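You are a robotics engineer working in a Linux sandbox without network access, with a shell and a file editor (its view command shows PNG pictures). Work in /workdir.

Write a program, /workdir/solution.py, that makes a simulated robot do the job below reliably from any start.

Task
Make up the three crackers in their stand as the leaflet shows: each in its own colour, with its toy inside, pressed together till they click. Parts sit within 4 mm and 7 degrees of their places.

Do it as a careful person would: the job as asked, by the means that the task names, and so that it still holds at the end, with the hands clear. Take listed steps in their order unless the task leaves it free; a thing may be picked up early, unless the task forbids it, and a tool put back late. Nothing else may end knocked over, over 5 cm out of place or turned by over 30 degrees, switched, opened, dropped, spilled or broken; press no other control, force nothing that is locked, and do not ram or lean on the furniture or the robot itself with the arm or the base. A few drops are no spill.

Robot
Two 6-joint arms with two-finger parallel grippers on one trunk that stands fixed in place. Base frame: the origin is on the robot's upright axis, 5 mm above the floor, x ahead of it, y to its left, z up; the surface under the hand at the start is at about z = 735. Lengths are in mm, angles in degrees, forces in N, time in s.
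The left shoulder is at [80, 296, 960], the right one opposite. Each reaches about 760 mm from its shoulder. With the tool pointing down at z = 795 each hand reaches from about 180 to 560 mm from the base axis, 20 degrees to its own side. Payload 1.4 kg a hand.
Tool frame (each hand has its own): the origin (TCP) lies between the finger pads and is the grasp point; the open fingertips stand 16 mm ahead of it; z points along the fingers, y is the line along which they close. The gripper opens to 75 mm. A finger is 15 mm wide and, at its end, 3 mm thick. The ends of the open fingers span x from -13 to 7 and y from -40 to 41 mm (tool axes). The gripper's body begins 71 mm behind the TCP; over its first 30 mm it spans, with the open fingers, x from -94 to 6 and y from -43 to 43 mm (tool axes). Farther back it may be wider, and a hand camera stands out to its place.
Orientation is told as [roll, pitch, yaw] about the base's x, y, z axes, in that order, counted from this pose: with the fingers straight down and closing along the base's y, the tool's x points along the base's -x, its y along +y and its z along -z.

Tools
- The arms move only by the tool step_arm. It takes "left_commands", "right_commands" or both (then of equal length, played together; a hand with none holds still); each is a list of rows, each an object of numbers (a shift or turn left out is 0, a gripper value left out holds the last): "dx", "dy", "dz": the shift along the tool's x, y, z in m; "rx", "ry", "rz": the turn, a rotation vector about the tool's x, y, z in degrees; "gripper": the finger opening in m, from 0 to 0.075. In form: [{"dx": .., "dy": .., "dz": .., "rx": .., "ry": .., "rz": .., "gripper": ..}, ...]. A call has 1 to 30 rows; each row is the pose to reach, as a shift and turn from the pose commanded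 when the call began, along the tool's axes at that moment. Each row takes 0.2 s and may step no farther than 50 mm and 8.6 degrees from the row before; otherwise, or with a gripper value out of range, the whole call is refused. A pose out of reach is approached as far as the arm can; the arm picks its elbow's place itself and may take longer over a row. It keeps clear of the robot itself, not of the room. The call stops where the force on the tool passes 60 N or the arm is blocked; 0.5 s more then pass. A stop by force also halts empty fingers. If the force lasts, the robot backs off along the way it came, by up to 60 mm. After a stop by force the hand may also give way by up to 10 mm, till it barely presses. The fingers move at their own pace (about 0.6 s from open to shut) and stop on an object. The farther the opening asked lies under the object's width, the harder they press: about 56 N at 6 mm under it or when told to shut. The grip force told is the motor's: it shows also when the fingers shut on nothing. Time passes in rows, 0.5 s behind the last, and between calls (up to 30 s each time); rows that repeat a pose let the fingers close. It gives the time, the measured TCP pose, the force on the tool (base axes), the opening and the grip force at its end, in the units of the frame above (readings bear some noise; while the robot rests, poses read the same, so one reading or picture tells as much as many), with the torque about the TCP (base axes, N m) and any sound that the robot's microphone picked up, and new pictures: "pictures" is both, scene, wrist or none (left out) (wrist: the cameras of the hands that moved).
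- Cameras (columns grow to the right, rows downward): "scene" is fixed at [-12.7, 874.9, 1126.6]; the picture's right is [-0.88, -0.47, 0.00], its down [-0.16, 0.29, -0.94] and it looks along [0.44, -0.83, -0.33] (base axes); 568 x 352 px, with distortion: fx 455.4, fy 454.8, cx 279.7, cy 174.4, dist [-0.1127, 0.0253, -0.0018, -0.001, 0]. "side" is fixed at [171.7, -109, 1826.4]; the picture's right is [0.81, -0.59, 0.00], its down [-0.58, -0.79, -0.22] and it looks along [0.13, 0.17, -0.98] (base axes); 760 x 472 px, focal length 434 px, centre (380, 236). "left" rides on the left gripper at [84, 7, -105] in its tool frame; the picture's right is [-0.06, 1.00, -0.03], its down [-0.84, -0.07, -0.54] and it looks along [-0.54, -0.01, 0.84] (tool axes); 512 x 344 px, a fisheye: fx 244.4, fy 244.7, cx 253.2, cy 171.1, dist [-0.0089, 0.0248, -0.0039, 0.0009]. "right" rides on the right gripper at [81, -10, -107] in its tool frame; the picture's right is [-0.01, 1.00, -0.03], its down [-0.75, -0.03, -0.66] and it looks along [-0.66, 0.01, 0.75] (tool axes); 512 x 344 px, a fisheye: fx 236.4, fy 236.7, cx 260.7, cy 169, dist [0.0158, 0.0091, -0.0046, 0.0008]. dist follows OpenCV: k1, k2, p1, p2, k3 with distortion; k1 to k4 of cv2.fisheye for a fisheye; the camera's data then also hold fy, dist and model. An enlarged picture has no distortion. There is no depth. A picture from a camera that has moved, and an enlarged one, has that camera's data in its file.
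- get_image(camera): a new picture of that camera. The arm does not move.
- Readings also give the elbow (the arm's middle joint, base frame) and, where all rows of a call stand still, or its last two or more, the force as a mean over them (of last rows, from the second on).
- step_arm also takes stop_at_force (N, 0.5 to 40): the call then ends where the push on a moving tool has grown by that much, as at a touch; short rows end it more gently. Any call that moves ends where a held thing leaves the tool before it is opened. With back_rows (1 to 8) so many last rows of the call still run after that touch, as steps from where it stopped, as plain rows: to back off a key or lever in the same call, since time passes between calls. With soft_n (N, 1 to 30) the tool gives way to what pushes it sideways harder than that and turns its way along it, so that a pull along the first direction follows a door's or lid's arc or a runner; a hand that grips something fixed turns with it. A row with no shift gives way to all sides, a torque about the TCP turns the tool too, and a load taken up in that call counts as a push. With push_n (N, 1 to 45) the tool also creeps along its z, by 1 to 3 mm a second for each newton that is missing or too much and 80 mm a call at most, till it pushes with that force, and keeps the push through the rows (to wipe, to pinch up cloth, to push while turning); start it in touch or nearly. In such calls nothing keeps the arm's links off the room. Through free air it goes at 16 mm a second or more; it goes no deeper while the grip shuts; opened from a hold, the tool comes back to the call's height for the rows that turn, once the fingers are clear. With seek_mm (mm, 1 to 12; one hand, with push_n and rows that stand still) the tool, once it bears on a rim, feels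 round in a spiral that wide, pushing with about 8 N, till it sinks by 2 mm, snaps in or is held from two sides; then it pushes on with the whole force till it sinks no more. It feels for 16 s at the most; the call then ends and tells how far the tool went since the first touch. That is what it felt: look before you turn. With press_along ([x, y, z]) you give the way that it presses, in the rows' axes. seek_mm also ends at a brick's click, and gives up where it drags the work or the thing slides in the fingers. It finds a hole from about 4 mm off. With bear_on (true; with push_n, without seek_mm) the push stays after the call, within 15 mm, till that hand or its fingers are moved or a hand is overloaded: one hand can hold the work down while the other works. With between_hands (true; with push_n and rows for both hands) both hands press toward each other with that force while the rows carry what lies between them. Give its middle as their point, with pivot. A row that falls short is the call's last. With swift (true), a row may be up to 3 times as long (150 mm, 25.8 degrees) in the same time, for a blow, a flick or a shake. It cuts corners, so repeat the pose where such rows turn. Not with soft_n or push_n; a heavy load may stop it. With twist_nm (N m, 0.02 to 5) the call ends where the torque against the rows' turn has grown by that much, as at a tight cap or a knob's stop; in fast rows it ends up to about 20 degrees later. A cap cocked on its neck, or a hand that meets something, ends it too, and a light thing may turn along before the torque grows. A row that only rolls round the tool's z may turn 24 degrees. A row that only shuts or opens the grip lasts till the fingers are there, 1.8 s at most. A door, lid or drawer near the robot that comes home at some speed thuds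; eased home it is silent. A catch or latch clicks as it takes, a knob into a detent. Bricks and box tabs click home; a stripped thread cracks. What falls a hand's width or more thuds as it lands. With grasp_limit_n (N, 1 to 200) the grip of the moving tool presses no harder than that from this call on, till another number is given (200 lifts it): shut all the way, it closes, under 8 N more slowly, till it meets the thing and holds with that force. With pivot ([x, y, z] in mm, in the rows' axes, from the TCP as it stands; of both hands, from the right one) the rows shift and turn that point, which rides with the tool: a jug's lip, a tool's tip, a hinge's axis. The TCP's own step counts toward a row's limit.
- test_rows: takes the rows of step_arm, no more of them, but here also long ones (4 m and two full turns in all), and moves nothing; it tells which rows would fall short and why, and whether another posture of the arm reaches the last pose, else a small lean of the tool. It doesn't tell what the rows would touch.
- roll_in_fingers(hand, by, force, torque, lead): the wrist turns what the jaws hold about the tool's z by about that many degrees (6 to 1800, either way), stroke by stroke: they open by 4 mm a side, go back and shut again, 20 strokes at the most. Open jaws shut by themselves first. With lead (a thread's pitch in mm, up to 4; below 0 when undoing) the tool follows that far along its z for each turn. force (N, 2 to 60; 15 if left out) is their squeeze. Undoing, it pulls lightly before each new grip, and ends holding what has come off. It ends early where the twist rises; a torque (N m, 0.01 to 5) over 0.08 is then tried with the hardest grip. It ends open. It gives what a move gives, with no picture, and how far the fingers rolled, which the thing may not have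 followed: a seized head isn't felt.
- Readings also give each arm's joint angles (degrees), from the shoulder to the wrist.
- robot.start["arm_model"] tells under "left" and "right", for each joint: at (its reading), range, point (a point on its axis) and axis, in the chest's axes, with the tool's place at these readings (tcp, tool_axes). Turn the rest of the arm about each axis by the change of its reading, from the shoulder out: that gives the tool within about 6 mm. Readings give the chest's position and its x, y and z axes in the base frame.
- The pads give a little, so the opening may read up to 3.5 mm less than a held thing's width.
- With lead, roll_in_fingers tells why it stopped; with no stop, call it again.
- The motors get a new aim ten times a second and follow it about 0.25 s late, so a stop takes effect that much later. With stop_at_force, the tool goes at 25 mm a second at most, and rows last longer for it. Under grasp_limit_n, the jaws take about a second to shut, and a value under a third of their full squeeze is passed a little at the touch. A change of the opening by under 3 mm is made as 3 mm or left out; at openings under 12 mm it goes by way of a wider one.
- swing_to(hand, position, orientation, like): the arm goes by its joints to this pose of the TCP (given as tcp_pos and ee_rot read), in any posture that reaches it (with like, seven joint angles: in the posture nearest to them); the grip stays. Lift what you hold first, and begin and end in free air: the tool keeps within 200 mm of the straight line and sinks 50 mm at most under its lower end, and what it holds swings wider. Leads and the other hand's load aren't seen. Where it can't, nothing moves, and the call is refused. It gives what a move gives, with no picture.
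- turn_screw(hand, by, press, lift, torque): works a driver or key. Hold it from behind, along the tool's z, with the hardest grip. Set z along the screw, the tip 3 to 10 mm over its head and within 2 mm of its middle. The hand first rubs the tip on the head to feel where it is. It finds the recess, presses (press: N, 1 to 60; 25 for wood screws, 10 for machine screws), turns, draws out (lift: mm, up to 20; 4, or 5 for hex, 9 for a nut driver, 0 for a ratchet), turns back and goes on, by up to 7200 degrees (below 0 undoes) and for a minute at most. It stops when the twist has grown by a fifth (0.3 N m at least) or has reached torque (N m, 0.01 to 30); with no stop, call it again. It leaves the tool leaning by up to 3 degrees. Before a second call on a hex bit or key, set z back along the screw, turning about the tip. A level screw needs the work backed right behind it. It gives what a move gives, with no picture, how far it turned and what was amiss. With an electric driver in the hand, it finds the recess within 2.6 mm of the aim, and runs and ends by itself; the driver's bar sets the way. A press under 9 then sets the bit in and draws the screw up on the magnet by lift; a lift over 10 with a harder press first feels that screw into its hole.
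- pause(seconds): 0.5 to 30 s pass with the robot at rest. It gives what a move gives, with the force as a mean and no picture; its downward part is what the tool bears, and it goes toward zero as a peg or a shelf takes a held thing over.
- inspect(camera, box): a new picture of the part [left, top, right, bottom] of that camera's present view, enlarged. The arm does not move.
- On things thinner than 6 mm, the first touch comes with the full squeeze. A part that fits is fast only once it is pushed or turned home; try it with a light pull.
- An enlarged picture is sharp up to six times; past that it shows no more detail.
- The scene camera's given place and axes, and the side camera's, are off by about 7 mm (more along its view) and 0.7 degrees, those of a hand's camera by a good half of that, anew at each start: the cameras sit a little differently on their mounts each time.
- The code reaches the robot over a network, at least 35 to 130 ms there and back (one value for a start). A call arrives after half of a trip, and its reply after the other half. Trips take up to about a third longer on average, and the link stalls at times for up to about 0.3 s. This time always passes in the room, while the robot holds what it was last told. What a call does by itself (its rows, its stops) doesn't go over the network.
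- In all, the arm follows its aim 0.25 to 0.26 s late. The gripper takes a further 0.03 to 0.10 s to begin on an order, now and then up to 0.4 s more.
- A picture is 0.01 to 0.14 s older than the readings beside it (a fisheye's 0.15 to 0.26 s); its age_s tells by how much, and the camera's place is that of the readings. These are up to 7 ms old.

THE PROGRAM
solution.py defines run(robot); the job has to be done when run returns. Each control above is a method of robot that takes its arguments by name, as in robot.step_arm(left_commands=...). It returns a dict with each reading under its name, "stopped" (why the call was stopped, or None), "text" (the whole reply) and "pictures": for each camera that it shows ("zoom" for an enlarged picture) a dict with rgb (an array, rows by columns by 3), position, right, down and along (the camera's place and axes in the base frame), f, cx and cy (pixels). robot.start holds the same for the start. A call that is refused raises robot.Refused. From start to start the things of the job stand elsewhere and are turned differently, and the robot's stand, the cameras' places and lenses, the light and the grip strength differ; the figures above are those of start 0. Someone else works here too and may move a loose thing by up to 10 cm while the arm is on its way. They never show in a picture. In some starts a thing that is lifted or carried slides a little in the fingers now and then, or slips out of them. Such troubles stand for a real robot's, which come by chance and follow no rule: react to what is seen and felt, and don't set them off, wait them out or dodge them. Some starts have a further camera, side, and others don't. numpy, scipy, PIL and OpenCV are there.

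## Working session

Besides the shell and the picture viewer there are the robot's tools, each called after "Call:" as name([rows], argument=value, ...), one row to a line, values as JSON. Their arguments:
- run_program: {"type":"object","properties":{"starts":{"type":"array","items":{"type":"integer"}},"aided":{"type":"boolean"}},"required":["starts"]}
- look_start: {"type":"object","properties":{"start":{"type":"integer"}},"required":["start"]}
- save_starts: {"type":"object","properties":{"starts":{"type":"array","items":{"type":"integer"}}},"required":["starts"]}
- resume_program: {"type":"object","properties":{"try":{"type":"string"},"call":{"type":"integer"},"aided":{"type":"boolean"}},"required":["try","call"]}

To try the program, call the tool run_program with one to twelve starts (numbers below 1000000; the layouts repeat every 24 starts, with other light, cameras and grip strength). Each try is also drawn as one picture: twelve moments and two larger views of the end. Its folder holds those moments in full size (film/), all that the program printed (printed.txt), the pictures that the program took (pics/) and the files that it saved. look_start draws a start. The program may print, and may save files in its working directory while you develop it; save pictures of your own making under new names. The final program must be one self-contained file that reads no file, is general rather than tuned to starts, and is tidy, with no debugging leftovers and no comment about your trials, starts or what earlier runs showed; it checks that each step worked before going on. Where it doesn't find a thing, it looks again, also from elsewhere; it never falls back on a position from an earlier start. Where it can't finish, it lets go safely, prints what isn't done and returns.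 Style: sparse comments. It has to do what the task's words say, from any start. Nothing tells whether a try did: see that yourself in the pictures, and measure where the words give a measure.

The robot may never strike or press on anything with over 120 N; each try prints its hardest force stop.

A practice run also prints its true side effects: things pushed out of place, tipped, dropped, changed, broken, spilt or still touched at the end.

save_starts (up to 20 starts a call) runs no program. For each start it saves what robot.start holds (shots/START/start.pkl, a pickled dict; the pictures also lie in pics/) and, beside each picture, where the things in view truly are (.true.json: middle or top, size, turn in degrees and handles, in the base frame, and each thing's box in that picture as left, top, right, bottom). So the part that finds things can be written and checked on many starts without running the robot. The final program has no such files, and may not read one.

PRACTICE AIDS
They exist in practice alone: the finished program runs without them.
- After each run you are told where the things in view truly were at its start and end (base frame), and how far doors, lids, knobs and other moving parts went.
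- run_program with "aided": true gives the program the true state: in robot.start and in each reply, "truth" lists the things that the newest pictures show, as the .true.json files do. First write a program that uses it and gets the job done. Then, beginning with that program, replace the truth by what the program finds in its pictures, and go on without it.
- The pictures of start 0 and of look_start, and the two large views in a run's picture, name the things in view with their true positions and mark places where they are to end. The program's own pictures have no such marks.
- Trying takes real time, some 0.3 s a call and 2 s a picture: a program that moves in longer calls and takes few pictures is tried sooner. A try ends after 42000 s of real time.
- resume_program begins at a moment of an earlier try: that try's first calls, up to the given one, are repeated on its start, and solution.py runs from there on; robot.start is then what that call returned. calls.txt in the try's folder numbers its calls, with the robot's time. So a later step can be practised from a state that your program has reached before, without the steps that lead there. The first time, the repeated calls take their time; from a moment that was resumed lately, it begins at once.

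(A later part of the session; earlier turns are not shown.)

View /workdir/view/m.png

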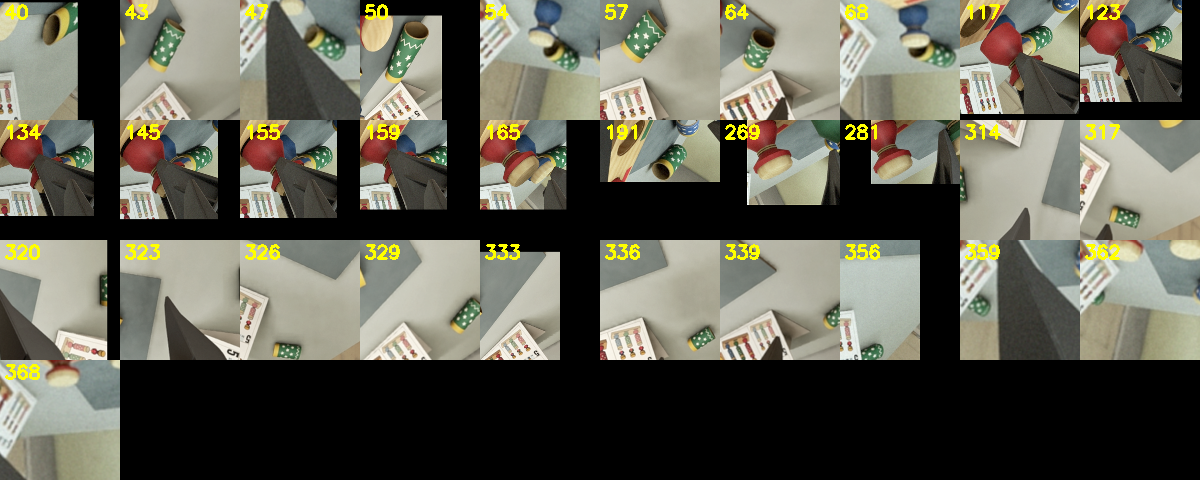

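```bash
cd /workdir && wc -l src/*.py && cat src/p8_job.py
```

```text
   416 src/p1_geom.py
   168 src/p2_fit.py
   230 src/p3_arm.py
   129 src/p4_calib.py
   178 src/p5_room.py
   203 src/p6_find.py
   168 src/p7_plan.py
   547 src/p8_job.py
  2039 total


# ---------------------------------------------------------------- the job

# postures of the left arm; the right one mirrors them
SURVEY = np.array([[26, 23, 81, 82, 33, -77], [-23, 0, 83, 84, -17, -64], [-42, 3, 123, 77, -31, 28],
                   [-17, 31, 76, 83, -27, 64], [-10, 35, 36, 84, 8, -25], [-16, -11, 86, 83, -4, 32],
                   [3, -18, 129, 47, 30, 67], [2, 36, 42, 84, -8, 20], [41, 21, 68, 77, 26, 73]], float)
PARK = np.array([55, -15, 100, 70, 0, 0.])
SQUEEZE = {"foot": 22, "toy": 14, "tube": 15, "crown": 22}
IN_HAND = (8, 1, 8, 1, 12, 1)
AT_REST = (12, 12, 1.5, 4, 4, 20)
SPANS = (10, 5, 2.5, 1.5)
HARDEST_PUSH = 48


def mirrored(arm, q):
    return q * np.where([1, 0, 0, 0, 1, 1], -SIDE[arm.hand], 1)


def twist_between(a, b):
    """The least turn that sets thing a like thing b."""
    return b.R @ a.R.T if isinstance(a.shape, Block) else align(a.axis, b.axis)


def underside(thing):
    return thing.p - thing.axis * thing.height / 2


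def top_of(thing):
    return thing.p + thing.axis * thing.height / 2


def offset(thing, goal):
    """How far the thing's underside is beside and above its place, and its tilt."""
    shift = underside(thing) - underside(goal)
    return norm(shift[:2]), shift[2], angle(thing.axis, goal.axis)


def seated(thing, goal, tolerance=3):
    beside, above, tilt = offset(thing, goal)
    return beside < tolerance and abs(above) < tolerance and tilt < 2 * tolerance


def engaged(thing, goal):
    """Whether a push fit is far enough in to stand by itself."""
    beside, above, tilt = offset(thing, goal)
    return thing.kind in PUSH_FITS and beside < 5.5 and -5.5 < above < DEPTH[thing.kind] * thing.size - 2 and tilt < 11


def locate(thing, photo, others, turns):
    """Fit a thing close to where it is expected and, failing that, farther afield."""
    near = fit(thing, [photo], others, SPANS, (4, 4, 3.5) + turns)
    far = fit(thing, [photo], others, (20,) + SPANS, (12, 12, 8) + turns) if near.support < .55 else near
    return far if far.support > near.support + .1 else near


class Job:
    def __init__(self, robot):
        self.robot, self.sounds, self.done, self.clicked, self.click_force = robot, set(), set(), set(), 12
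        self.arms = [Arm(robot, hand, self.sounds) for hand in SIDE]
        self.room, self.watcher, self.doubts = Room(self.arms), None, dict.fromkeys(PARTS, 0)

    # ---- moving about

    def travel(self, arm, joints, opening=None):
        arm.follow(self.room.route(arm, joints, opening or arm.gap), opening=opening, pace=.6 if arm.held else 1)

    def park(self, *arms):
        for arm in sorted(arms, key=lambda arm: self.room.gap(arm, arm.joints, arm.gap)):
            if abs(arm.joints - mirrored(arm, PARK)).max() > 10:
                self.travel(arm, mirrored(arm, PARK), None if arm.held else 75)

    def partner(self, arm):
        return self.arms[arm is self.arms[0]]

    def back_off(self, arm):
        """Draw the open hand away along the clearest of a few lines."""
        (R, p), shares = arm.pose, np.linspace(.15, 1, 6)[:, None]
        ways = unit(np.array([-R[:, 2], Z - 2 * R[:, 2], Z - R[:, 2], Z, Z - R[:, 0], Z + R[:, 0]])) * BACK_OFF
        joints = arm.solve(R, p + shares * ways[:, None])
        gaps = np.where(arm.leeway(joints) > 0, self.room.gap(arm, np.nan_to_num(joints), arm.gap), -99)
        best = (np.minimum(gaps, 3).sum(1) - np.arange(len(ways))).argmax()
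        reachable = joints[best][np.logical_and.accumulate(gaps[best] > -99)]
        if len(reachable):
            arm.follow(reachable)

    # ---- looking

    def first_survey(self):
        room, photos = self.room, []
        for arm in self.arms:
            arm.take_up()
        for shift in np.array([[0] * 6, [6, -4, -3, -5, 0, 12], [-5, -6, 0, -8, 0, -12]]):
            for q, arm in itertools.product(SURVEY + shift, self.arms):
                arm.follow(mirrored(arm, q), opening=75)
                photos.append(arm.photo())
            with contextlib.suppress(Trouble):
                points = calibrate(self.arms, photos)
                room.leaflets = find_leaflets(points, room.floor)
                find(room, [STAND], photos)
            if STAND in room.things:
                break
        else:
            raise Trouble("the stand is nowhere to be seen")
        stand = room.things[STAND]
        room.size, room.floor = stand.size, stand.p[2] - stand.height / 2
        room.mat, room.leaflets = find_mat(room, photos), find_leaflets(points, room.floor)
        self.search(photos)

    def survey(self, thorough):
        """Look over the whole table again, from further places if thorough, and find what is no longer where it was."""
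        room, photos = self.room, []
        self.sounds.discard("thud")
        for arm in self.arms:
            postures = list(mirrored(arm, SURVEY))
            for x, y in lattice([280, 560], [80, 330, 580]) if thorough else ():
                place = np.array([x, -SIDE[arm.hand] * y, room.floor + 20])
                with contextlib.suppress(Trouble):
                    postures.append(room.viewpoint(arm, [Thing("toy", "red", 1, np.eye(3), place)], 80))
            for q in postures:
                with contextlib.suppress(Trouble):
                    if room.gap(arm, q, 75) > 25:
                        self.travel(arm, q, 75)
                        photos.append(arm.photo())
            self.park(arm)
        self.follow_stand(photos)
        for known in [thing for key, thing in room.things.items() if key not in self.done | {STAND}]:
            seen = room.add(judge(known, photos, room.others(known)))
            if seen.merit < .15 or norm(seen.p - known.p) > 6 or norm(turn_of(twist_between(known, seen))) > 15:
                del room.things[known.key]
        for colour in COLOURS:
            self.recheck(colour, photos)
        self.search(photos, 7 if thorough else 4)

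    def follow_stand(self, photos):
        """Find the stand again, in case it has slid."""
        room, known = self.room, self.room.things[STAND]
        seen = judge(known, photos, room.others(known))
        if seen.merit < .25:
            seen = ranked([seen] + candidates(room, known, photos, 4))[0]
        if seen.merit < .1:
            raise Trouble("the stand is nowhere to be seen")
        self.move_work((seen.p - known.p) * [1, 1, 0], heading(seen.R[:, 0]) - heading(known.R[:, 0]))

    def move_work(self, shift, yaw=0):
        """Note a new place for the stand and all that is built on it."""
        room, twist, middle = self.room, spin(Z, yaw), self.room.things[STAND].p
        for thing in [room.things[key] for key in self.done | {STAND}]:
            room.add(thing.at(twist @ thing.R, middle + shift + twist @ (thing.p - middle)))

    def recheck(self, colour, photos):
        """Go down a cracker to the first part that shows in its place. Those above it are no longer done."""
        room = self.room
        for key in [key for key in PARTS[::-1] if key[1] == colour and base_key(*key) in self.done | {STAND}]:
            goal = seat(room, *key)
            if key in self.done or key not in room.things:
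                seen = judge(room.add(goal), photos, room.others(goal))
                if seen.merit < .25 or not seated(seen, goal):
                    seen = self.examine(goal, goal.kind == "toy") if key in self.done or seen.merit > .1 else None
                if seen and key in self.done and seated(seen, goal, 4.5 if goal.kind == "toy" else 7):
                    return
                self.done.discard(key)
                del room.things[key]
                if seen:
                    room.add(seen)
            if key in room.things and engaged(room.things[key], goal):
                return

    def search(self, photos, count=4):
        """Find the missing parts, and whatever else lies about."""
        room, missing = self.room, [key for key in PARTS if key not in self.room.things]
        find(room, [key for key in missing if key[0] != "toy"], photos, count)
        for key in sorted(missing, key=lambda key: key[0] == "toy"):
            if key not in room.things or room.things[key].merit < .27:
                self.find_closely(Thing(*key, room.size), photos, count)
        self.park(*self.arms)
        room.clutter = find_clutter(room, photos)

    def find_closely(self, thing, photos, count):
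        """Take a close look at the likeliest places of a thing that is too small or unclear to tell from afar."""
        room, visited = self.room, []
        for guess in sorted(candidates(room, thing, photos, count), key=lambda t: -t.merit * room.nearness(t.p)):
            likely = guess.merit > .08 and not any(overlap(guess, other) for other in room.others(thing))
            if likely and len(visited) < count - 2 and all(norm(guess.p - p) > 25 for p in visited):
                visited.append(guess.p)
                if seen := self.examine(guess, True):
                    room.add(seen)
                    return

    def examine(self, guess, any_pose):
        """The thing's pose from close-ups of two sides, or None if it is not there."""
        room, photos, others = self.room, [], self.room.others(guess)
        for arm in sorted(self.arms, key=lambda a: norm(guess.p - shoulder(a.hand))):
            with contextlib.suppress(Trouble):
                while len(photos) < 2:
                    self.park(self.partner(arm))
                    self.travel(arm, room.viewpoint(arm, [guess], 35 + 15 * len(photos), [p.p for p in photos]), 75)
                    photos.append(arm.close_up([guess], 1.5 * guess.radius))
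        guesses = [guess] + (guesses_at(room, guess, guess.p, photos, guess.kind != "toy") if any_pose and photos else [])
        seen = ranked(judge(trial, photos, others) for trial in guesses)[0]
        least = {"die": .62, "bell": .72, "toadstool": .68}.get(str(guess), .6 if any_pose else .45) + .2 * (1 - room.nearness(seen.p))
        return seen if seen.support > least else None

    def compare(self, thing, photos):
        """Measure a part against the one that it goes on; each photo tells the two ways across its line of sight.
        Gives the part with its tilt corrected and its place relative to it, or None if no photo shows both."""
        room, goal = self.room, seat(self.room, *thing.key)
        base, others = room.things[base_key(*thing.key)], room.others(thing)
        weights, values = [np.diag([.01, .01, .03])], [[underside(goal) - underside(thing), thing.axis, 0 * Z]]
        for photo in photos:
            top = locate(thing, photo, others, (2, 2, 2))
            under = locate(base, photo, [t for t in others if t is not base] + [top], (.3, .3, .7))
            if min(top.support, under.support) > .42:
                ray = unit(goal.p - photo.p)
                weights.append((np.eye(3) - .98 * np.outer(ray, ray)) * top.support * under.support)
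                place = under.world(base.local(underside(goal)))
                values.append([place - underside(top), top.axis, place - underside(goal)])
< truncated lines 256-272 >
... this arm reckons. The watcher moves if it sees too little."""
        eyes = []
        while True:
            photos = self.joint_photos(arm, thing or arm.load)
            if measured := self.compare(thing or self.feel(arm, photos[0]), photos):
                return measured
            eyes.append(photos[-1].p)
            if len(eyes) == 3:
                raise Trouble(f"the {thing or arm.held} does not show over its place")
            self.post_watcher(arm, thing or arm.load, eyes)

    def sight(self, arm):
        """Where the held part has to go."""
        load, goal = self.measure(arm)
        arm.hold(load)
        return goal

    def feel(self, arm, photo):
        """Measure where the held part sits in the fingers."""
        load, (R, p), things = arm.load, arm.pose, self.room.things.values()
        if arm.gap < 5:
            raise Trouble(f"the {load} is no longer in the fingers")
        best = fit(load, [photo], things, (12, 6, 3, 1.5), IN_HAND, R)
        for slide, tilt in lattice([0, 14], [0, -20, 20, -45, 45])[1:]:
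            if best.support < .55:
                twist = spin(R[:, 1], tilt)
                trial = load.at(twist @ load.R, p + twist @ (load.p - p) - Z * slide * load.radius / 22)
                best = max(best, fit(trial, [photo], things, (12, 6, 3, 1.5), IN_HAND, R), key=lambda t: t.support + .05 * (t is best))
        if best.support < .3:
            raise Trouble(f"the {load} does not show in the fingers")
        arm.hold(best)
        return best

    # ---- handling

    def grasp(self, plan):
        """Close the fingers on the thing. False if a last look shows that the plan no longer fits it."""
        room, arm, thing = self.room, plan.arm, plan.thing
        room.mishaps[thing.key] += 1
        self.travel(arm, arm.solve(plan.R, plan.p - BACK_OFF * plan.R[:, 2]), plan.opening)
        seen = fit(thing, [arm.close_up([thing])], room.others(thing), SPANS, AT_REST)
        if seen.support < .5:
            del room.things[thing.key]
            raise Trouble(f"the {thing} is not where it was")
        twist = twist_between(thing, room.add(seen))
        if norm(seen.p - thing.p) > 7 or norm(turn_of(twist)) > 12:
            return False
        R, p = twist @ plan.R, seen.p + twist @ (plan.p - thing.p)
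        if arm.leeway(arm.solve(R, p)) < 2 or thing.kind == "toy" and str(thing) != "die":
            R = plan.R
        arm.settle(R, p - 40 * R[:, 2], 1.5)
        arm.settle(R, p, 1, tries=4)
        arm.fingers(0, grasp_limit_n=SQUEEZE[thing.kind])
        if not 1.1 * thing.radius < arm.gap < 2 * thing.radius + 4:
            arm.fingers(plan.opening)
            raise Trouble(f"the fingers missed the {thing}")
        arm.hold(room.things.pop(thing.key))
        arm.held.p[1] = 0
        room.mishaps[thing.key] -= 1
        self.clicked.discard(thing.key)
        self.sounds.discard("click")
        return True

    def lift(self, arm, height=40):
        R, p = arm.pose
        arm.line(R, p + Z * height)
        self.feel(arm, arm.close_up([arm.load]))

    def grip_options(self, arm, goal, rise=40):
        return Options(self.room, arm, goal, arm.held.R.T[None], -(arm.held.p @ arm.held.R)[None], rise=rise, least=GRAZING)

    def over(self, arm, goal, height):
        """The tool pose that has the held part at this height over its goal."""
        R = twist_between(arm.load, goal) @ arm.pose[0]
        return R, goal.p + Z * height - R @ arm.held.p

    def lower(self, arm, goal, height, tolerance, tries=6):
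        R, p = self.over(arm, goal, height)
        arm.settle(R, p, tolerance, arm.held.p - R[2] * goal.stature, tries)

    def ease_down(self, arm, goal, height):
        arm.ease(*self.over(arm, goal, height))

    def release(self, arm, thing, opening):
        arm.fingers(opening)
        arm.held = None
        self.room.add(thing)
        self.back_off(arm)

    def set_down(self, arm, rest=None):
        """Put the held thing on the mat: on this rest if the grip allows, else on any."""
        options = self.grip_options(arm, rest) if rest else None
        if not options or options.cost[0] > 40:
            poses = rests(self.room, arm.load, False) + rests(self.room, arm.load, True)
            options = min((self.grip_options(arm, pose) for pose in poses), default=None,
                          key=lambda o: o.cost[0] + angle(o.thing.axis, Z) / 10)
        if not options or np.isinf(options.cost[0]):
            raise Trouble(f"there is no place to set the {arm.held} down")
        rest = options.thing
        self.travel(arm, arm.solve(options.R[0], options.p[0] + 40 * Z))
        self.feel(arm, arm.close_up([arm.load]))
        for height in 30, 5:
            self.lower(arm, rest, height, 1.5, 3)
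        self.ease_down(arm, rest, -1.5)
        self.release(arm, arm.load, options.opening[0])

    def post_watcher(self, arm, thing, eyes=()):
        """Bring the other hand's camera to see the thing's joint from the side, out of the working arm's way."""
        watcher, goal, (R, p) = self.partner(arm), seat(self.room, *thing.key), arm.pose
        rise = thing.p[2] - goal.p[2] if arm.held else 30
        p = p - Z * rise
        joints = arm.solve(R, p + [Z * rise, 0 * Z, -BACK_OFF * R[:, 2]])
        joints = np.where(np.isnan(joints), arm.joints, joints)
        body = np.vstack(np.concatenate([placed(OTHER_HAND, *arm.forward(joints)), arm_balls(arm, joints)], 1))
        hand = np.vstack([placed(hand_balls(arm, arm.gap), R, p), arm_balls(arm, joints[1])])
        joint = goal.at(goal.R, goal.p if goal.kind == "foot" else underside(goal))
        joint.key, joint.size = base_key(*goal.key), goal.size * (2 if goal.kind == "toy" else 1)
        self.watcher, eyes = watcher, [arm.camera(joints[1])[1], *eyes]
        for _ in range(2):
            with contextlib.suppress(Trouble):
                return self.travel(watcher, self.room.viewpoint(watcher, [joint], 25, eyes, hand, body), 75)
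        self.watcher = None
        self.park(watcher)

    def place(self, arm):
        """Carry the held part to its seat and put it in."""
        room, kind, key = self.room, arm.held.kind, arm.held.key
        options = self.grip_options(arm, seat(room, *key), HOVER[kind])
        if options.cost[0] > 40:
            room.detours[key] += 1
            return self.set_down(arm)
        self.travel(arm, arm.solve(options.R[0], options.p[0] + Z * HOVER[kind]))
        self.post_watcher(arm, arm.load)
        goal = self.sight(arm)
        if kind == "tube":
            self.check_toy(arm)
            self.lower(arm, goal, HOVER[kind] - 12, 1.2)
            goal = self.sight(arm)
        self.lower(arm, goal, HOVER[kind] - 15, 1.2)
        goal = self.insert(arm, goal)
        self.release(arm, goal, options.opening[0])
        self.check(arm, goal, kind not in PUSH_FITS)

    def check_toy(self, arm):
        """See that the toy still stands there before its tube hides it."""
        toy = self.room.things["toy", arm.held.colour]
        seen = fit(toy, self.joint_photos(arm, toy), self.room.others(toy) + [arm.load], (8, 4, 2), noise=.4)
        if seen.support < .35 and not self.doubts[toy.key]:
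            self.doubts[toy.key] += 1
            raise Trouble(f"the {toy} does not show on its foot")

    def insert(self, arm, goal):
        """Line the held part up and ease it down, anew whenever it lands on the rim."""
        depth, rest = DEPTH[goal.kind] * goal.size, 3 if goal.kind in PUSH_FITS else -.6
        for attempt in range(7):
            self.lower(arm, goal, depth + 7, 1.2)
            goal = self.sight(arm)
            for tolerance in .6, .7, .9, 1.1:
                self.lower(arm, goal, depth + 2, .35, 8)
                goal = self.sight(arm)
                if offset(arm.load, goal)[0] < tolerance:
                    break
            for nudge in range(3):
                self.ease_down(arm, goal, rest - nudge)
                goal = self.sight(arm)
                beside, above, _ = offset(arm.load, goal)
                if engaged(arm.load, goal):
                    return goal
                if (above > depth - 4) if depth else (beside > 1.6 + .15 * attempt):
                    break
                if above < rest + 1.8 or nudge == 2:
                    return goal
        self.room.mishaps[goal.key] += 2
        raise Trouble(f"the {goal} does not go in")

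    def tamp(self, thing):
        """Press a part home with the fingertips on its top."""
        room, goal, leans = self.room, seat(self.room, *thing.key), np.arange(-45, 46, 5)
        grip_R, tips = spin(Y, leans) @ DOWN, [1.5, 0, 16] - np.clip(leans / 3, -3, 3)[:, None] * X
        choices = [Options(room, arm, thing, grip_R, Z * thing.height / 2 - apply(grip_R, tips), rise=30, push=36) for arm in self.arms]
        plan = Plan(choices, choices, room.rng.random(len(leans)) * room.mishaps[thing.key])
        if np.isinf(plan.cost):
            raise Trouble(f"neither hand can press the {thing}")
        arm = plan.arm
        self.travel(arm, arm.solve(plan.R, plan.p + 30 * Z), 2 * thing.radius - 5 if thing.kind == "tube" else 18)
        self.post_watcher(arm, thing)
        force = self.press_home(arm, self.touch(arm, thing, plan.R, (top_of(thing) - plan.p) @ plan.R))
        self.back_off(arm)
        self.doubts[thing.key] += force >= HARDEST_PUSH
        self.check(arm, goal, force > self.click_force if thing.key in self.clicked else self.doubts[thing.key] > 2)

    def touch(self, arm, thing, R, tip):
        """Set the point between the fingertips on the middle of the thing's top. Gives the thing as last seen."""
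        for attempt in range(9):
            thing = fit(thing, [arm.close_up([thing])], self.room.others(thing), SPANS, AT_REST)
            if thing.support < .45:
                raise Trouble(f"the {thing} is not where it was")
            p, miss = top_of(thing) - R @ tip, abs((top_of(thing) - arm.pose[1]) @ arm.pose[0] - tip)
            if (miss < (2.5, .6 + .1 * attempt if thing.kind == "tube" else 3, 3)).all():
                return thing
            arm.settle(R, p + Z * (3.5 if attempt else 12), .5 if attempt else 1.5, tip)
            if attempt:
                arm.ease(R, p - 1.5 * Z)
        raise Trouble(f"the fingertips keep missing the {thing}")

    def press_home(self, arm, thing):
        """Push down in steps to a little over the force that clicks, unless the hand wanders off. Gives the force reached."""
        (R, p), force, steady = arm.pose, 0, 0
        while force < HARDEST_PUSH and (thing.key not in self.clicked or force < self.click_force + 4):
            force += 3
            if force == steady + 3 and norm(arm.forward(arm.aim)[1] - arm.forward(arm.q)[1]) < 160:
                steady = force
                arm.press(R, p, top_of(thing), force)
            else:
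                arm.surge(force / steady)
            self.note_sounds(thing, force)
            moved = arm.pose[1] - p
            if abs(moved @ R[:, 1]) > (2.8 if thing.kind == "tube" else 5) or norm(moved[:2]) > 6 or -moved[2] > 8 + force / 3:
                break
        for share in .7, .4, .15, 0:
            arm.press(R, p, top_of(thing), steady * share)
        arm.ease(R, p + 8 * Z)
        return force

    def note_sounds(self, thing, force=0):
        """A click is this part going home. A pop may be any joint opening, which pressing the crowns shuts again."""
        if "click" in self.sounds:
            self.clicked.add(thing.key)
            self.click_force = min(max(self.click_force, force), HARDEST_PUSH - 4)
        if "pop" in self.sounds:
            self.done -= {("crown", colour) for colour in COLOURS}
        self.sounds -= {"click", "pop"}

    def check(self, arm, thing, finished):
        """Count a part as done if nothing is left to do to it and it shows in its place."""
        seen, goal = self.measure(arm, thing)
        self.room.add(seen.at(seen.R, seen.p - goal.p + seat(self.room, *thing.key).p))
        if finished and seated(seen, goal):
            self.done.add(thing.key)
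        else:
            self.room.mishaps[thing.key] += 1
        self.note_sounds(thing)

    # ---- the order of work

    def step(self):
        """Work on the easiest part of the leaflet's first unfinished step."""
        room, kind = self.room, next(key[0] for key in PARTS if key not in self.done)
        loose = [thing for key, thing in room.things.items() if key not in self.done | {STAND}]
        due = [thing for thing in loose if thing.kind == kind]
        if not due:
            raise Trouble(f"a {kind} is nowhere to be seen")
        for thing in due:
            if engaged(thing, seat(room, *thing.key)):
                return self.tamp(thing)
        plan = next_plan(room, due, [thing for thing in loose if thing.p[2] - thing.stature < room.floor + 30])
        if self.grasp(plan):
            self.lift(plan.arm)
            if plan.final:
                self.place(plan.arm)
            else:
                room.detours[plan.thing.key] += 1
                self.set_down(plan.arm, plan.goal)

    def let_go(self):
        """Set down whatever is held and bring both hands clear."""
        for arm in self.arms:
            if arm.held and engaged(arm.load, seat(self.room, *arm.held.key)):
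                self.release(arm, arm.load, arm.gap + 12)
            if arm.held and arm.gap > 5:
                with contextlib.suppress(Trouble):
                    self.lift(arm, 45)
                    self.park(self.partner(arm))
                    self.set_down(arm)
            if arm.held:
                arm.fingers(min(arm.gap + 20, 75))
                arm.held = None
            if self.room.gap(arm, arm.joints, arm.gap) < 15:
                self.back_off(arm)
        self.park(*self.arms)

    def work(self):
        self.first_survey()
        troubles = 0
        for _ in range(60):
            try:
                if troubles:
                    self.let_go()
                    self.survey(thorough=troubles > 1)
                if len(self.done) == len(PARTS):
                    return
                self.step()
                self.park(*self.arms)
                if "thud" in self.sounds:
                    raise Trouble("something was heard to fall")
                troubles = 0
            except (Trouble, self.robot.Refused) as error:
                troubles += 1
                if troubles > 5:
                    raise
                print(f"Looking again: {error}.")


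def run(robot):
    job = Job(robot)
    try:
        job.work()
    except (Trouble, robot.Refused) as error:
        print(f"Giving up: {error}.")
    with contextlib.suppress(Trouble, robot.Refused):
        job.let_go()
    left = [str(Thing(*key)) for key in PARTS if key not in job.done]
    print(f"Not in place: {', '.join(left)}." if left else "All three crackers are made up.")
```

```bash
cd /workdir && sed -n 212,240p src/p8_job.py; cat src/p7_plan.py
```

```text
            top = locate(thing, photo, others, (2, 2, 2))
            under = locate(base, photo, [t for t in others if t is not base] + [top], (.3, .3, .7))
            if min(top.support, under.support) > .42:
                ray = unit(goal.p - photo.p)
                weights.append((np.eye(3) - .98 * np.outer(ray, ray)) * top.support * under.support)
                place = under.world(base.local(underside(goal)))
                values.append([place - underside(top), top.axis, place - underside(goal)])
        if len(weights) == 1:
            return None
        way, axis, shift = np.linalg.solve(sum(weights), (weights @ inverse(np.array(values))).sum(0)).T
        self.move_work(shift * [.6, .6, 0])
        goal.p = goal.p - underside(goal) + underside(thing) + way
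        return thing.at(align(thing.axis, axis) @ thing.R, underside(thing) + unit(axis) * thing.height / 2), goal

    def joint_photos(self, arm, thing):
        goal = seat(self.room, *thing.key)
        under = goal.at(goal.R, goal.p - 12 * Z) if thing.kind == "foot" else self.room.things[base_key(*thing.key)]
        photos = [hand.close_up([thing, under], 25 if thing.kind == "foot" else 10) for hand in (arm, self.watcher) if hand]
        if self.watcher:
            photos[1].balls = placed(hand_balls(arm, arm.gap), *arm.pose)
        return photos

    def measure(self, arm, thing=None):
        """The given or else the held part, and its place, as this arm reckons. The watcher moves if it sees too little."""
        eyes = []
        while True:
            photos = self.joint_photos(arm, thing or arm.load)
            if measured := self.compare(thing or self.feel(arm, photos[0]), photos):
                return measured


# ---------------------------------------------------------------- choosing grasps

# heights above a part's underside at which it can be gripped, with their cost
GRIP_HEIGHTS = {"foot": {54: 0, 11: 2}, "tube": {68: 0, 52: .3, 36: 1, 20: 2}, "crown": {56: 0, 12: 3},
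                "die": {12: 0}, "bell": {16.5: 0}, "toadstool": {15.5: 0, 5: 6}}
BACK_OFF = 55
CLEAR, GRAZING = 1.2, -2.5
HOVER = {"foot": 45, "toy": 40, "tube": 60, "crown": 40}
DEPTH = {"foot": Stand.SOCKET_DEPTH, "toy": 0, "tube": PLUG, "crown": PLUG}
PUSH_FITS = "tube", "crown"


def grips(thing):
    """Tool poses on an upright thing, in its axes, and their cost."""
    toy = thing.kind == "toy"
    heights = GRIP_HEIGHTS[str(thing) if toy else thing.kind]
    depths = {9: 0, 12: 8} if toy else {1: 0, 8: 1.5}
    sides = np.arange(0, 360, 90) if str(thing) == "die" else [0]
    height, depth, lean, side = lattice(list(heights), list(depths), np.arange(-180, 180, 10), sides).T
    R = spin(Z, side) @ spin(Y, -lean) @ DOWN
    p = Z * (height[:, None] - thing.shape.height / 2) * thing.size - apply(R, np.c_[depth / 3 - 3, 0 * depth, depth])
    return R, p, np.array([heights[h] + depths[d] for h, d in zip(height, depth)])


def turns_of(thing):
    """The orientations in which the thing looks the same."""
    if str(thing) == "die":
        return thing.R[None]
    return thing.R @ spin(Z, heading(thing.R[2]) + np.arange(0, 360, 10))


class Options:
    """For each grip, the cheapest way for an arm to have it on a thing at rest, and to come and go."""

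    def __init__(self, room, arm, thing, grip_R, grip_p, wanted=None, rise=40, least=CLEAR, push=0.):
        self.arm, self.thing = arm, thing
        turns, things = turns_of(thing), room.others(thing) + [thing]
        R, p = turns @ grip_R[:, None], thing.p + apply(turns, grip_p[:, None])
        joints = np.array([arm.solve(R, p + shift) for shift in (0, Z * rise / 2, Z * rise, *(-R[..., 2] * d for d in (18, 36, BACK_OFF)))])
        leeway = arm.leeway(joints).min(0)
        if wanted is not None:
            leeway[~wanted] = -1
        k = np.nonzero(leeway > 3)
        cost, opening = np.full(leeway.shape, np.inf), np.zeros(leeway.shape)
        strain = jacobian(arm.hand, joints[0][k], thing.p)[..., 2] * -push * np.degrees(1) / STIFFNESS
        leeway[k] = np.minimum(leeway[k], arm.leeway(joints[0][k] + strain))
        cost[k] = 12 / np.maximum(leeway[k], 1) + (angle(R[k][..., 2], -Z) / 60) ** 2 + (norm(strain[:, 3:]) / 8) ** 2
        k = np.nonzero(leeway > 3)
        clear = room.gap(arm, joints[0][k], 2 * thing.radius + 7, things) > least
        k, gaps = (k[0][clear], k[1][clear]), np.full(leeway.shape, -9.)
        sight = np.linspace(arm.camera(joints[0][k])[1], thing.p - Z * thing.stature, 11)[:8]
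        cost[k] += np.interp(np.min([other.bulk(sight).min(0) for other in things[:-1]], 0), [0, 14], [10, 0])
        shut = room.gap(arm, joints[:3, k[0], k[1]], 2 * thing.radius, things[:-1]).min(0)
        for width in 2 * thing.radius + np.array([7, 11, 18]):
            gap = room.gap(arm, joints[[0, 3, 4, 5]][:, k[0], k[1]], width, things).min(0)
            gap = np.minimum(gap, shut) + width / 1000
            opening[k], gaps[k] = np.where(gap > gaps[k], width, opening[k]), np.maximum(gap, gaps[k])
        cost = np.where(gaps > least, cost + 15 / np.maximum(gaps, 1) + 6 * np.maximum(1 - gaps, 0), np.inf)
        best = np.arange(len(cost)), cost.argmin(1)
        self.cost, self.R, self.p, self.opening, self.gap = cost[best], R[best], p[best], opening[best], gaps[best]


def base_key(kind, colour):
    return STAND if kind == "foot" else ("tube" if kind == "crown" else "foot", colour)


def seat(room, kind, colour):
    """Where a part belongs, from the part that it rests on."""
    part, base = Thing(kind, colour, room.size), room.things[base_key(kind, colour)]
    if kind == "foot":
        point = [(COLOURS.index(colour) - 1) * Stand.PITCH, Stand.SOCKET_Y, 10 - Stand.SOCKET_DEPTH]
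    else:
        point = Z * (base.shape.height / 2 - (0 if kind == "toy" else PLUG))
    return part.at(spin(Z, heading(room.things[STAND].R[:, 0])), base.world(point) + Z * part.height / 2)


def rests(room, thing, lying, count=8):
    """Poses in which the thing could be set down on free parts of the mat."""
    points = TABLE[::2, ::2].reshape(-1, 3) + Z * (room.floor + 15)
    points = points[room.off_mat(points) < -thing.reach - 12 * lying]
    space = room.clearance(room.arms[0], np.c_[points, np.zeros(len(points))][:, None], [], ground=False)
    space = np.min([space, *(other.bulk(points) - 15 * (other.key == STAND) for other in room.others(thing))], 0)
    poses, tilt = [], lying * (96 if str(thing) == "toadstool" and thing.axis[2] < -.8 else thing.lying)
    for _ in range(count):
        if space.max() > (thing.reach if lying else thing.radius) + 8:
            spot = points[space.argmax()]
            space[norm(points - spot) < 70] = 0
            for yaw in np.arange(0, 360, 60 if lying else 120 if str(thing) == "die" else 360) + room.rng.uniform(0, 60):
                poses.append(thing.at(spin(Z, yaw) @ spin(X, tilt), spot))
                poses[-1].p[2] = room.floor + poses[-1].stature
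    return poses


class Plan:
    """The cheapest grip and arm that serve both to take a thing and to put it somewhere."""

    def __init__(self, takes, puts, grip_cost, final=True):
        costs = np.array([take.cost + put.cost + grip_cost for take, put in zip(takes, puts)])
        i, k = np.unravel_index(costs.argmin(), costs.shape)
        self.cost, self.arm, self.thing, self.goal, self.final = costs[i, k], takes[i].arm, takes[i].thing, puts[i].thing, final
        self.R, self.p, self.opening = takes[i].R[k], takes[i].p[k], takes[i].opening[k]


def cheapest(plans):
    return min(plans, key=lambda plan: plan.cost)


def plan_for(room, thing, least=CLEAR):
    """Take the thing straight to its seat or, where that is awkward, to a rest for a new grip."""
    (grip_R, grip_p, cost), goal = grips(thing), seat(room, *thing.key)
    cost = cost + 2 * room.rng.random(len(cost)) * room.mishaps[thing.key]
    takes = [Options(room, arm, thing, grip_R, grip_p, least=least) for arm in room.arms]
    puts = [Options(room, arm, goal, grip_R, grip_p, rise=HOVER[goal.kind]) for arm in room.arms]
    eyes = grip_p + grip_R @ room.arms[0].mount[1] + Z * thing.height / 2
    blind = (thing.kind != "foot") * np.interp(angle(eyes, Z), [10, 28], [9, 0])
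    best = Plan(takes, puts, cost + blind)
    for lying, bearable in (False, 16), (True, 40):
        if best.cost > bearable + 10 * room.detours[thing.key]:
            for rest in rests(room, thing, lying, 4 if lying else 8):
                between = [Options(room, take.arm, rest, grip_R, grip_p, np.minimum(take.cost, put.cost) < max(30, take.cost.min() + 5))
                           for take, put in zip(takes, puts)]
                plan = Plan(takes, between, cost, False)
                onward = min(Plan(between, puts, cost + blind).cost, room.rng.uniform(45, 65) + 20 * lying)
                plan.cost += onward + 3 + 10 * room.detours[thing.key]
                best = cheapest([best, plan])
    return best


def hemmed_in(room, thing):
    """Whether the growing crackers could come to bar the way to a thing."""
    if room.things[STAND].bulk(thing.p[None])[0] > 200:
        return False
    future = copy.copy(room)
    future.things = {STAND: room.things[STAND]}
    for key in PARTS[:PARTS.index((thing.kind, COLOURS[-1])) + 1]:
        future.add(seat(future, *key))
    return all(Options(future, arm, thing, *grips(thing)[:2]).cost.min() > 12 for arm in room.arms)


def plan_aside(room, thing):
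    """Take a thing to a free place at which it stays within reach."""
    grip_R, grip_p, cost = grips(thing)
    takes = [Options(room, arm, thing, grip_R, grip_p) for arm in room.arms]
    plans = [Plan(takes, [Options(room, take.arm, rest, grip_R, grip_p, take.cost < 30) for take in takes], cost, False)
             for lying in (False, True) for rest in rests(room, thing, lying, 5) if norm(rest.p - thing.p) > 60]
    plans = sorted(plans, key=lambda plan: plan.cost) + [Plan(takes, takes, np.inf)]
    return next(plan for plan in plans if np.isinf(plan.cost) or not hemmed_in(room, plan.goal))


def next_plan(room, due, loose):
    """Free any loose part that would get hemmed in; else take the easiest one that is due; else make room for that."""
    for thing in loose:
        if room.detours[thing.key] < 3 and hemmed_in(room, thing):
            plan = plan_for(room, thing) if thing in due else plan_aside(room, thing)
            if plan.cost < 30:
                return plan
    for least in CLEAR, GRAZING:
        plan = cheapest(plan_for(room, thing, least) for thing in due)
        if np.isfinite(plan.cost):
            return plan
    for wanted, other in sorted(itertools.product(due, loose), key=lambda pair: norm(pair[0].p - pair[1].p)):
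        if 0 < norm(other.p - wanted.p) < 150 and room.detours[other.key] < 4:
            plan = plan_aside(room, other)
            if np.isfinite(plan.cost):
                return plan
    raise Trouble(f"neither hand can take the {due[0]}")
```

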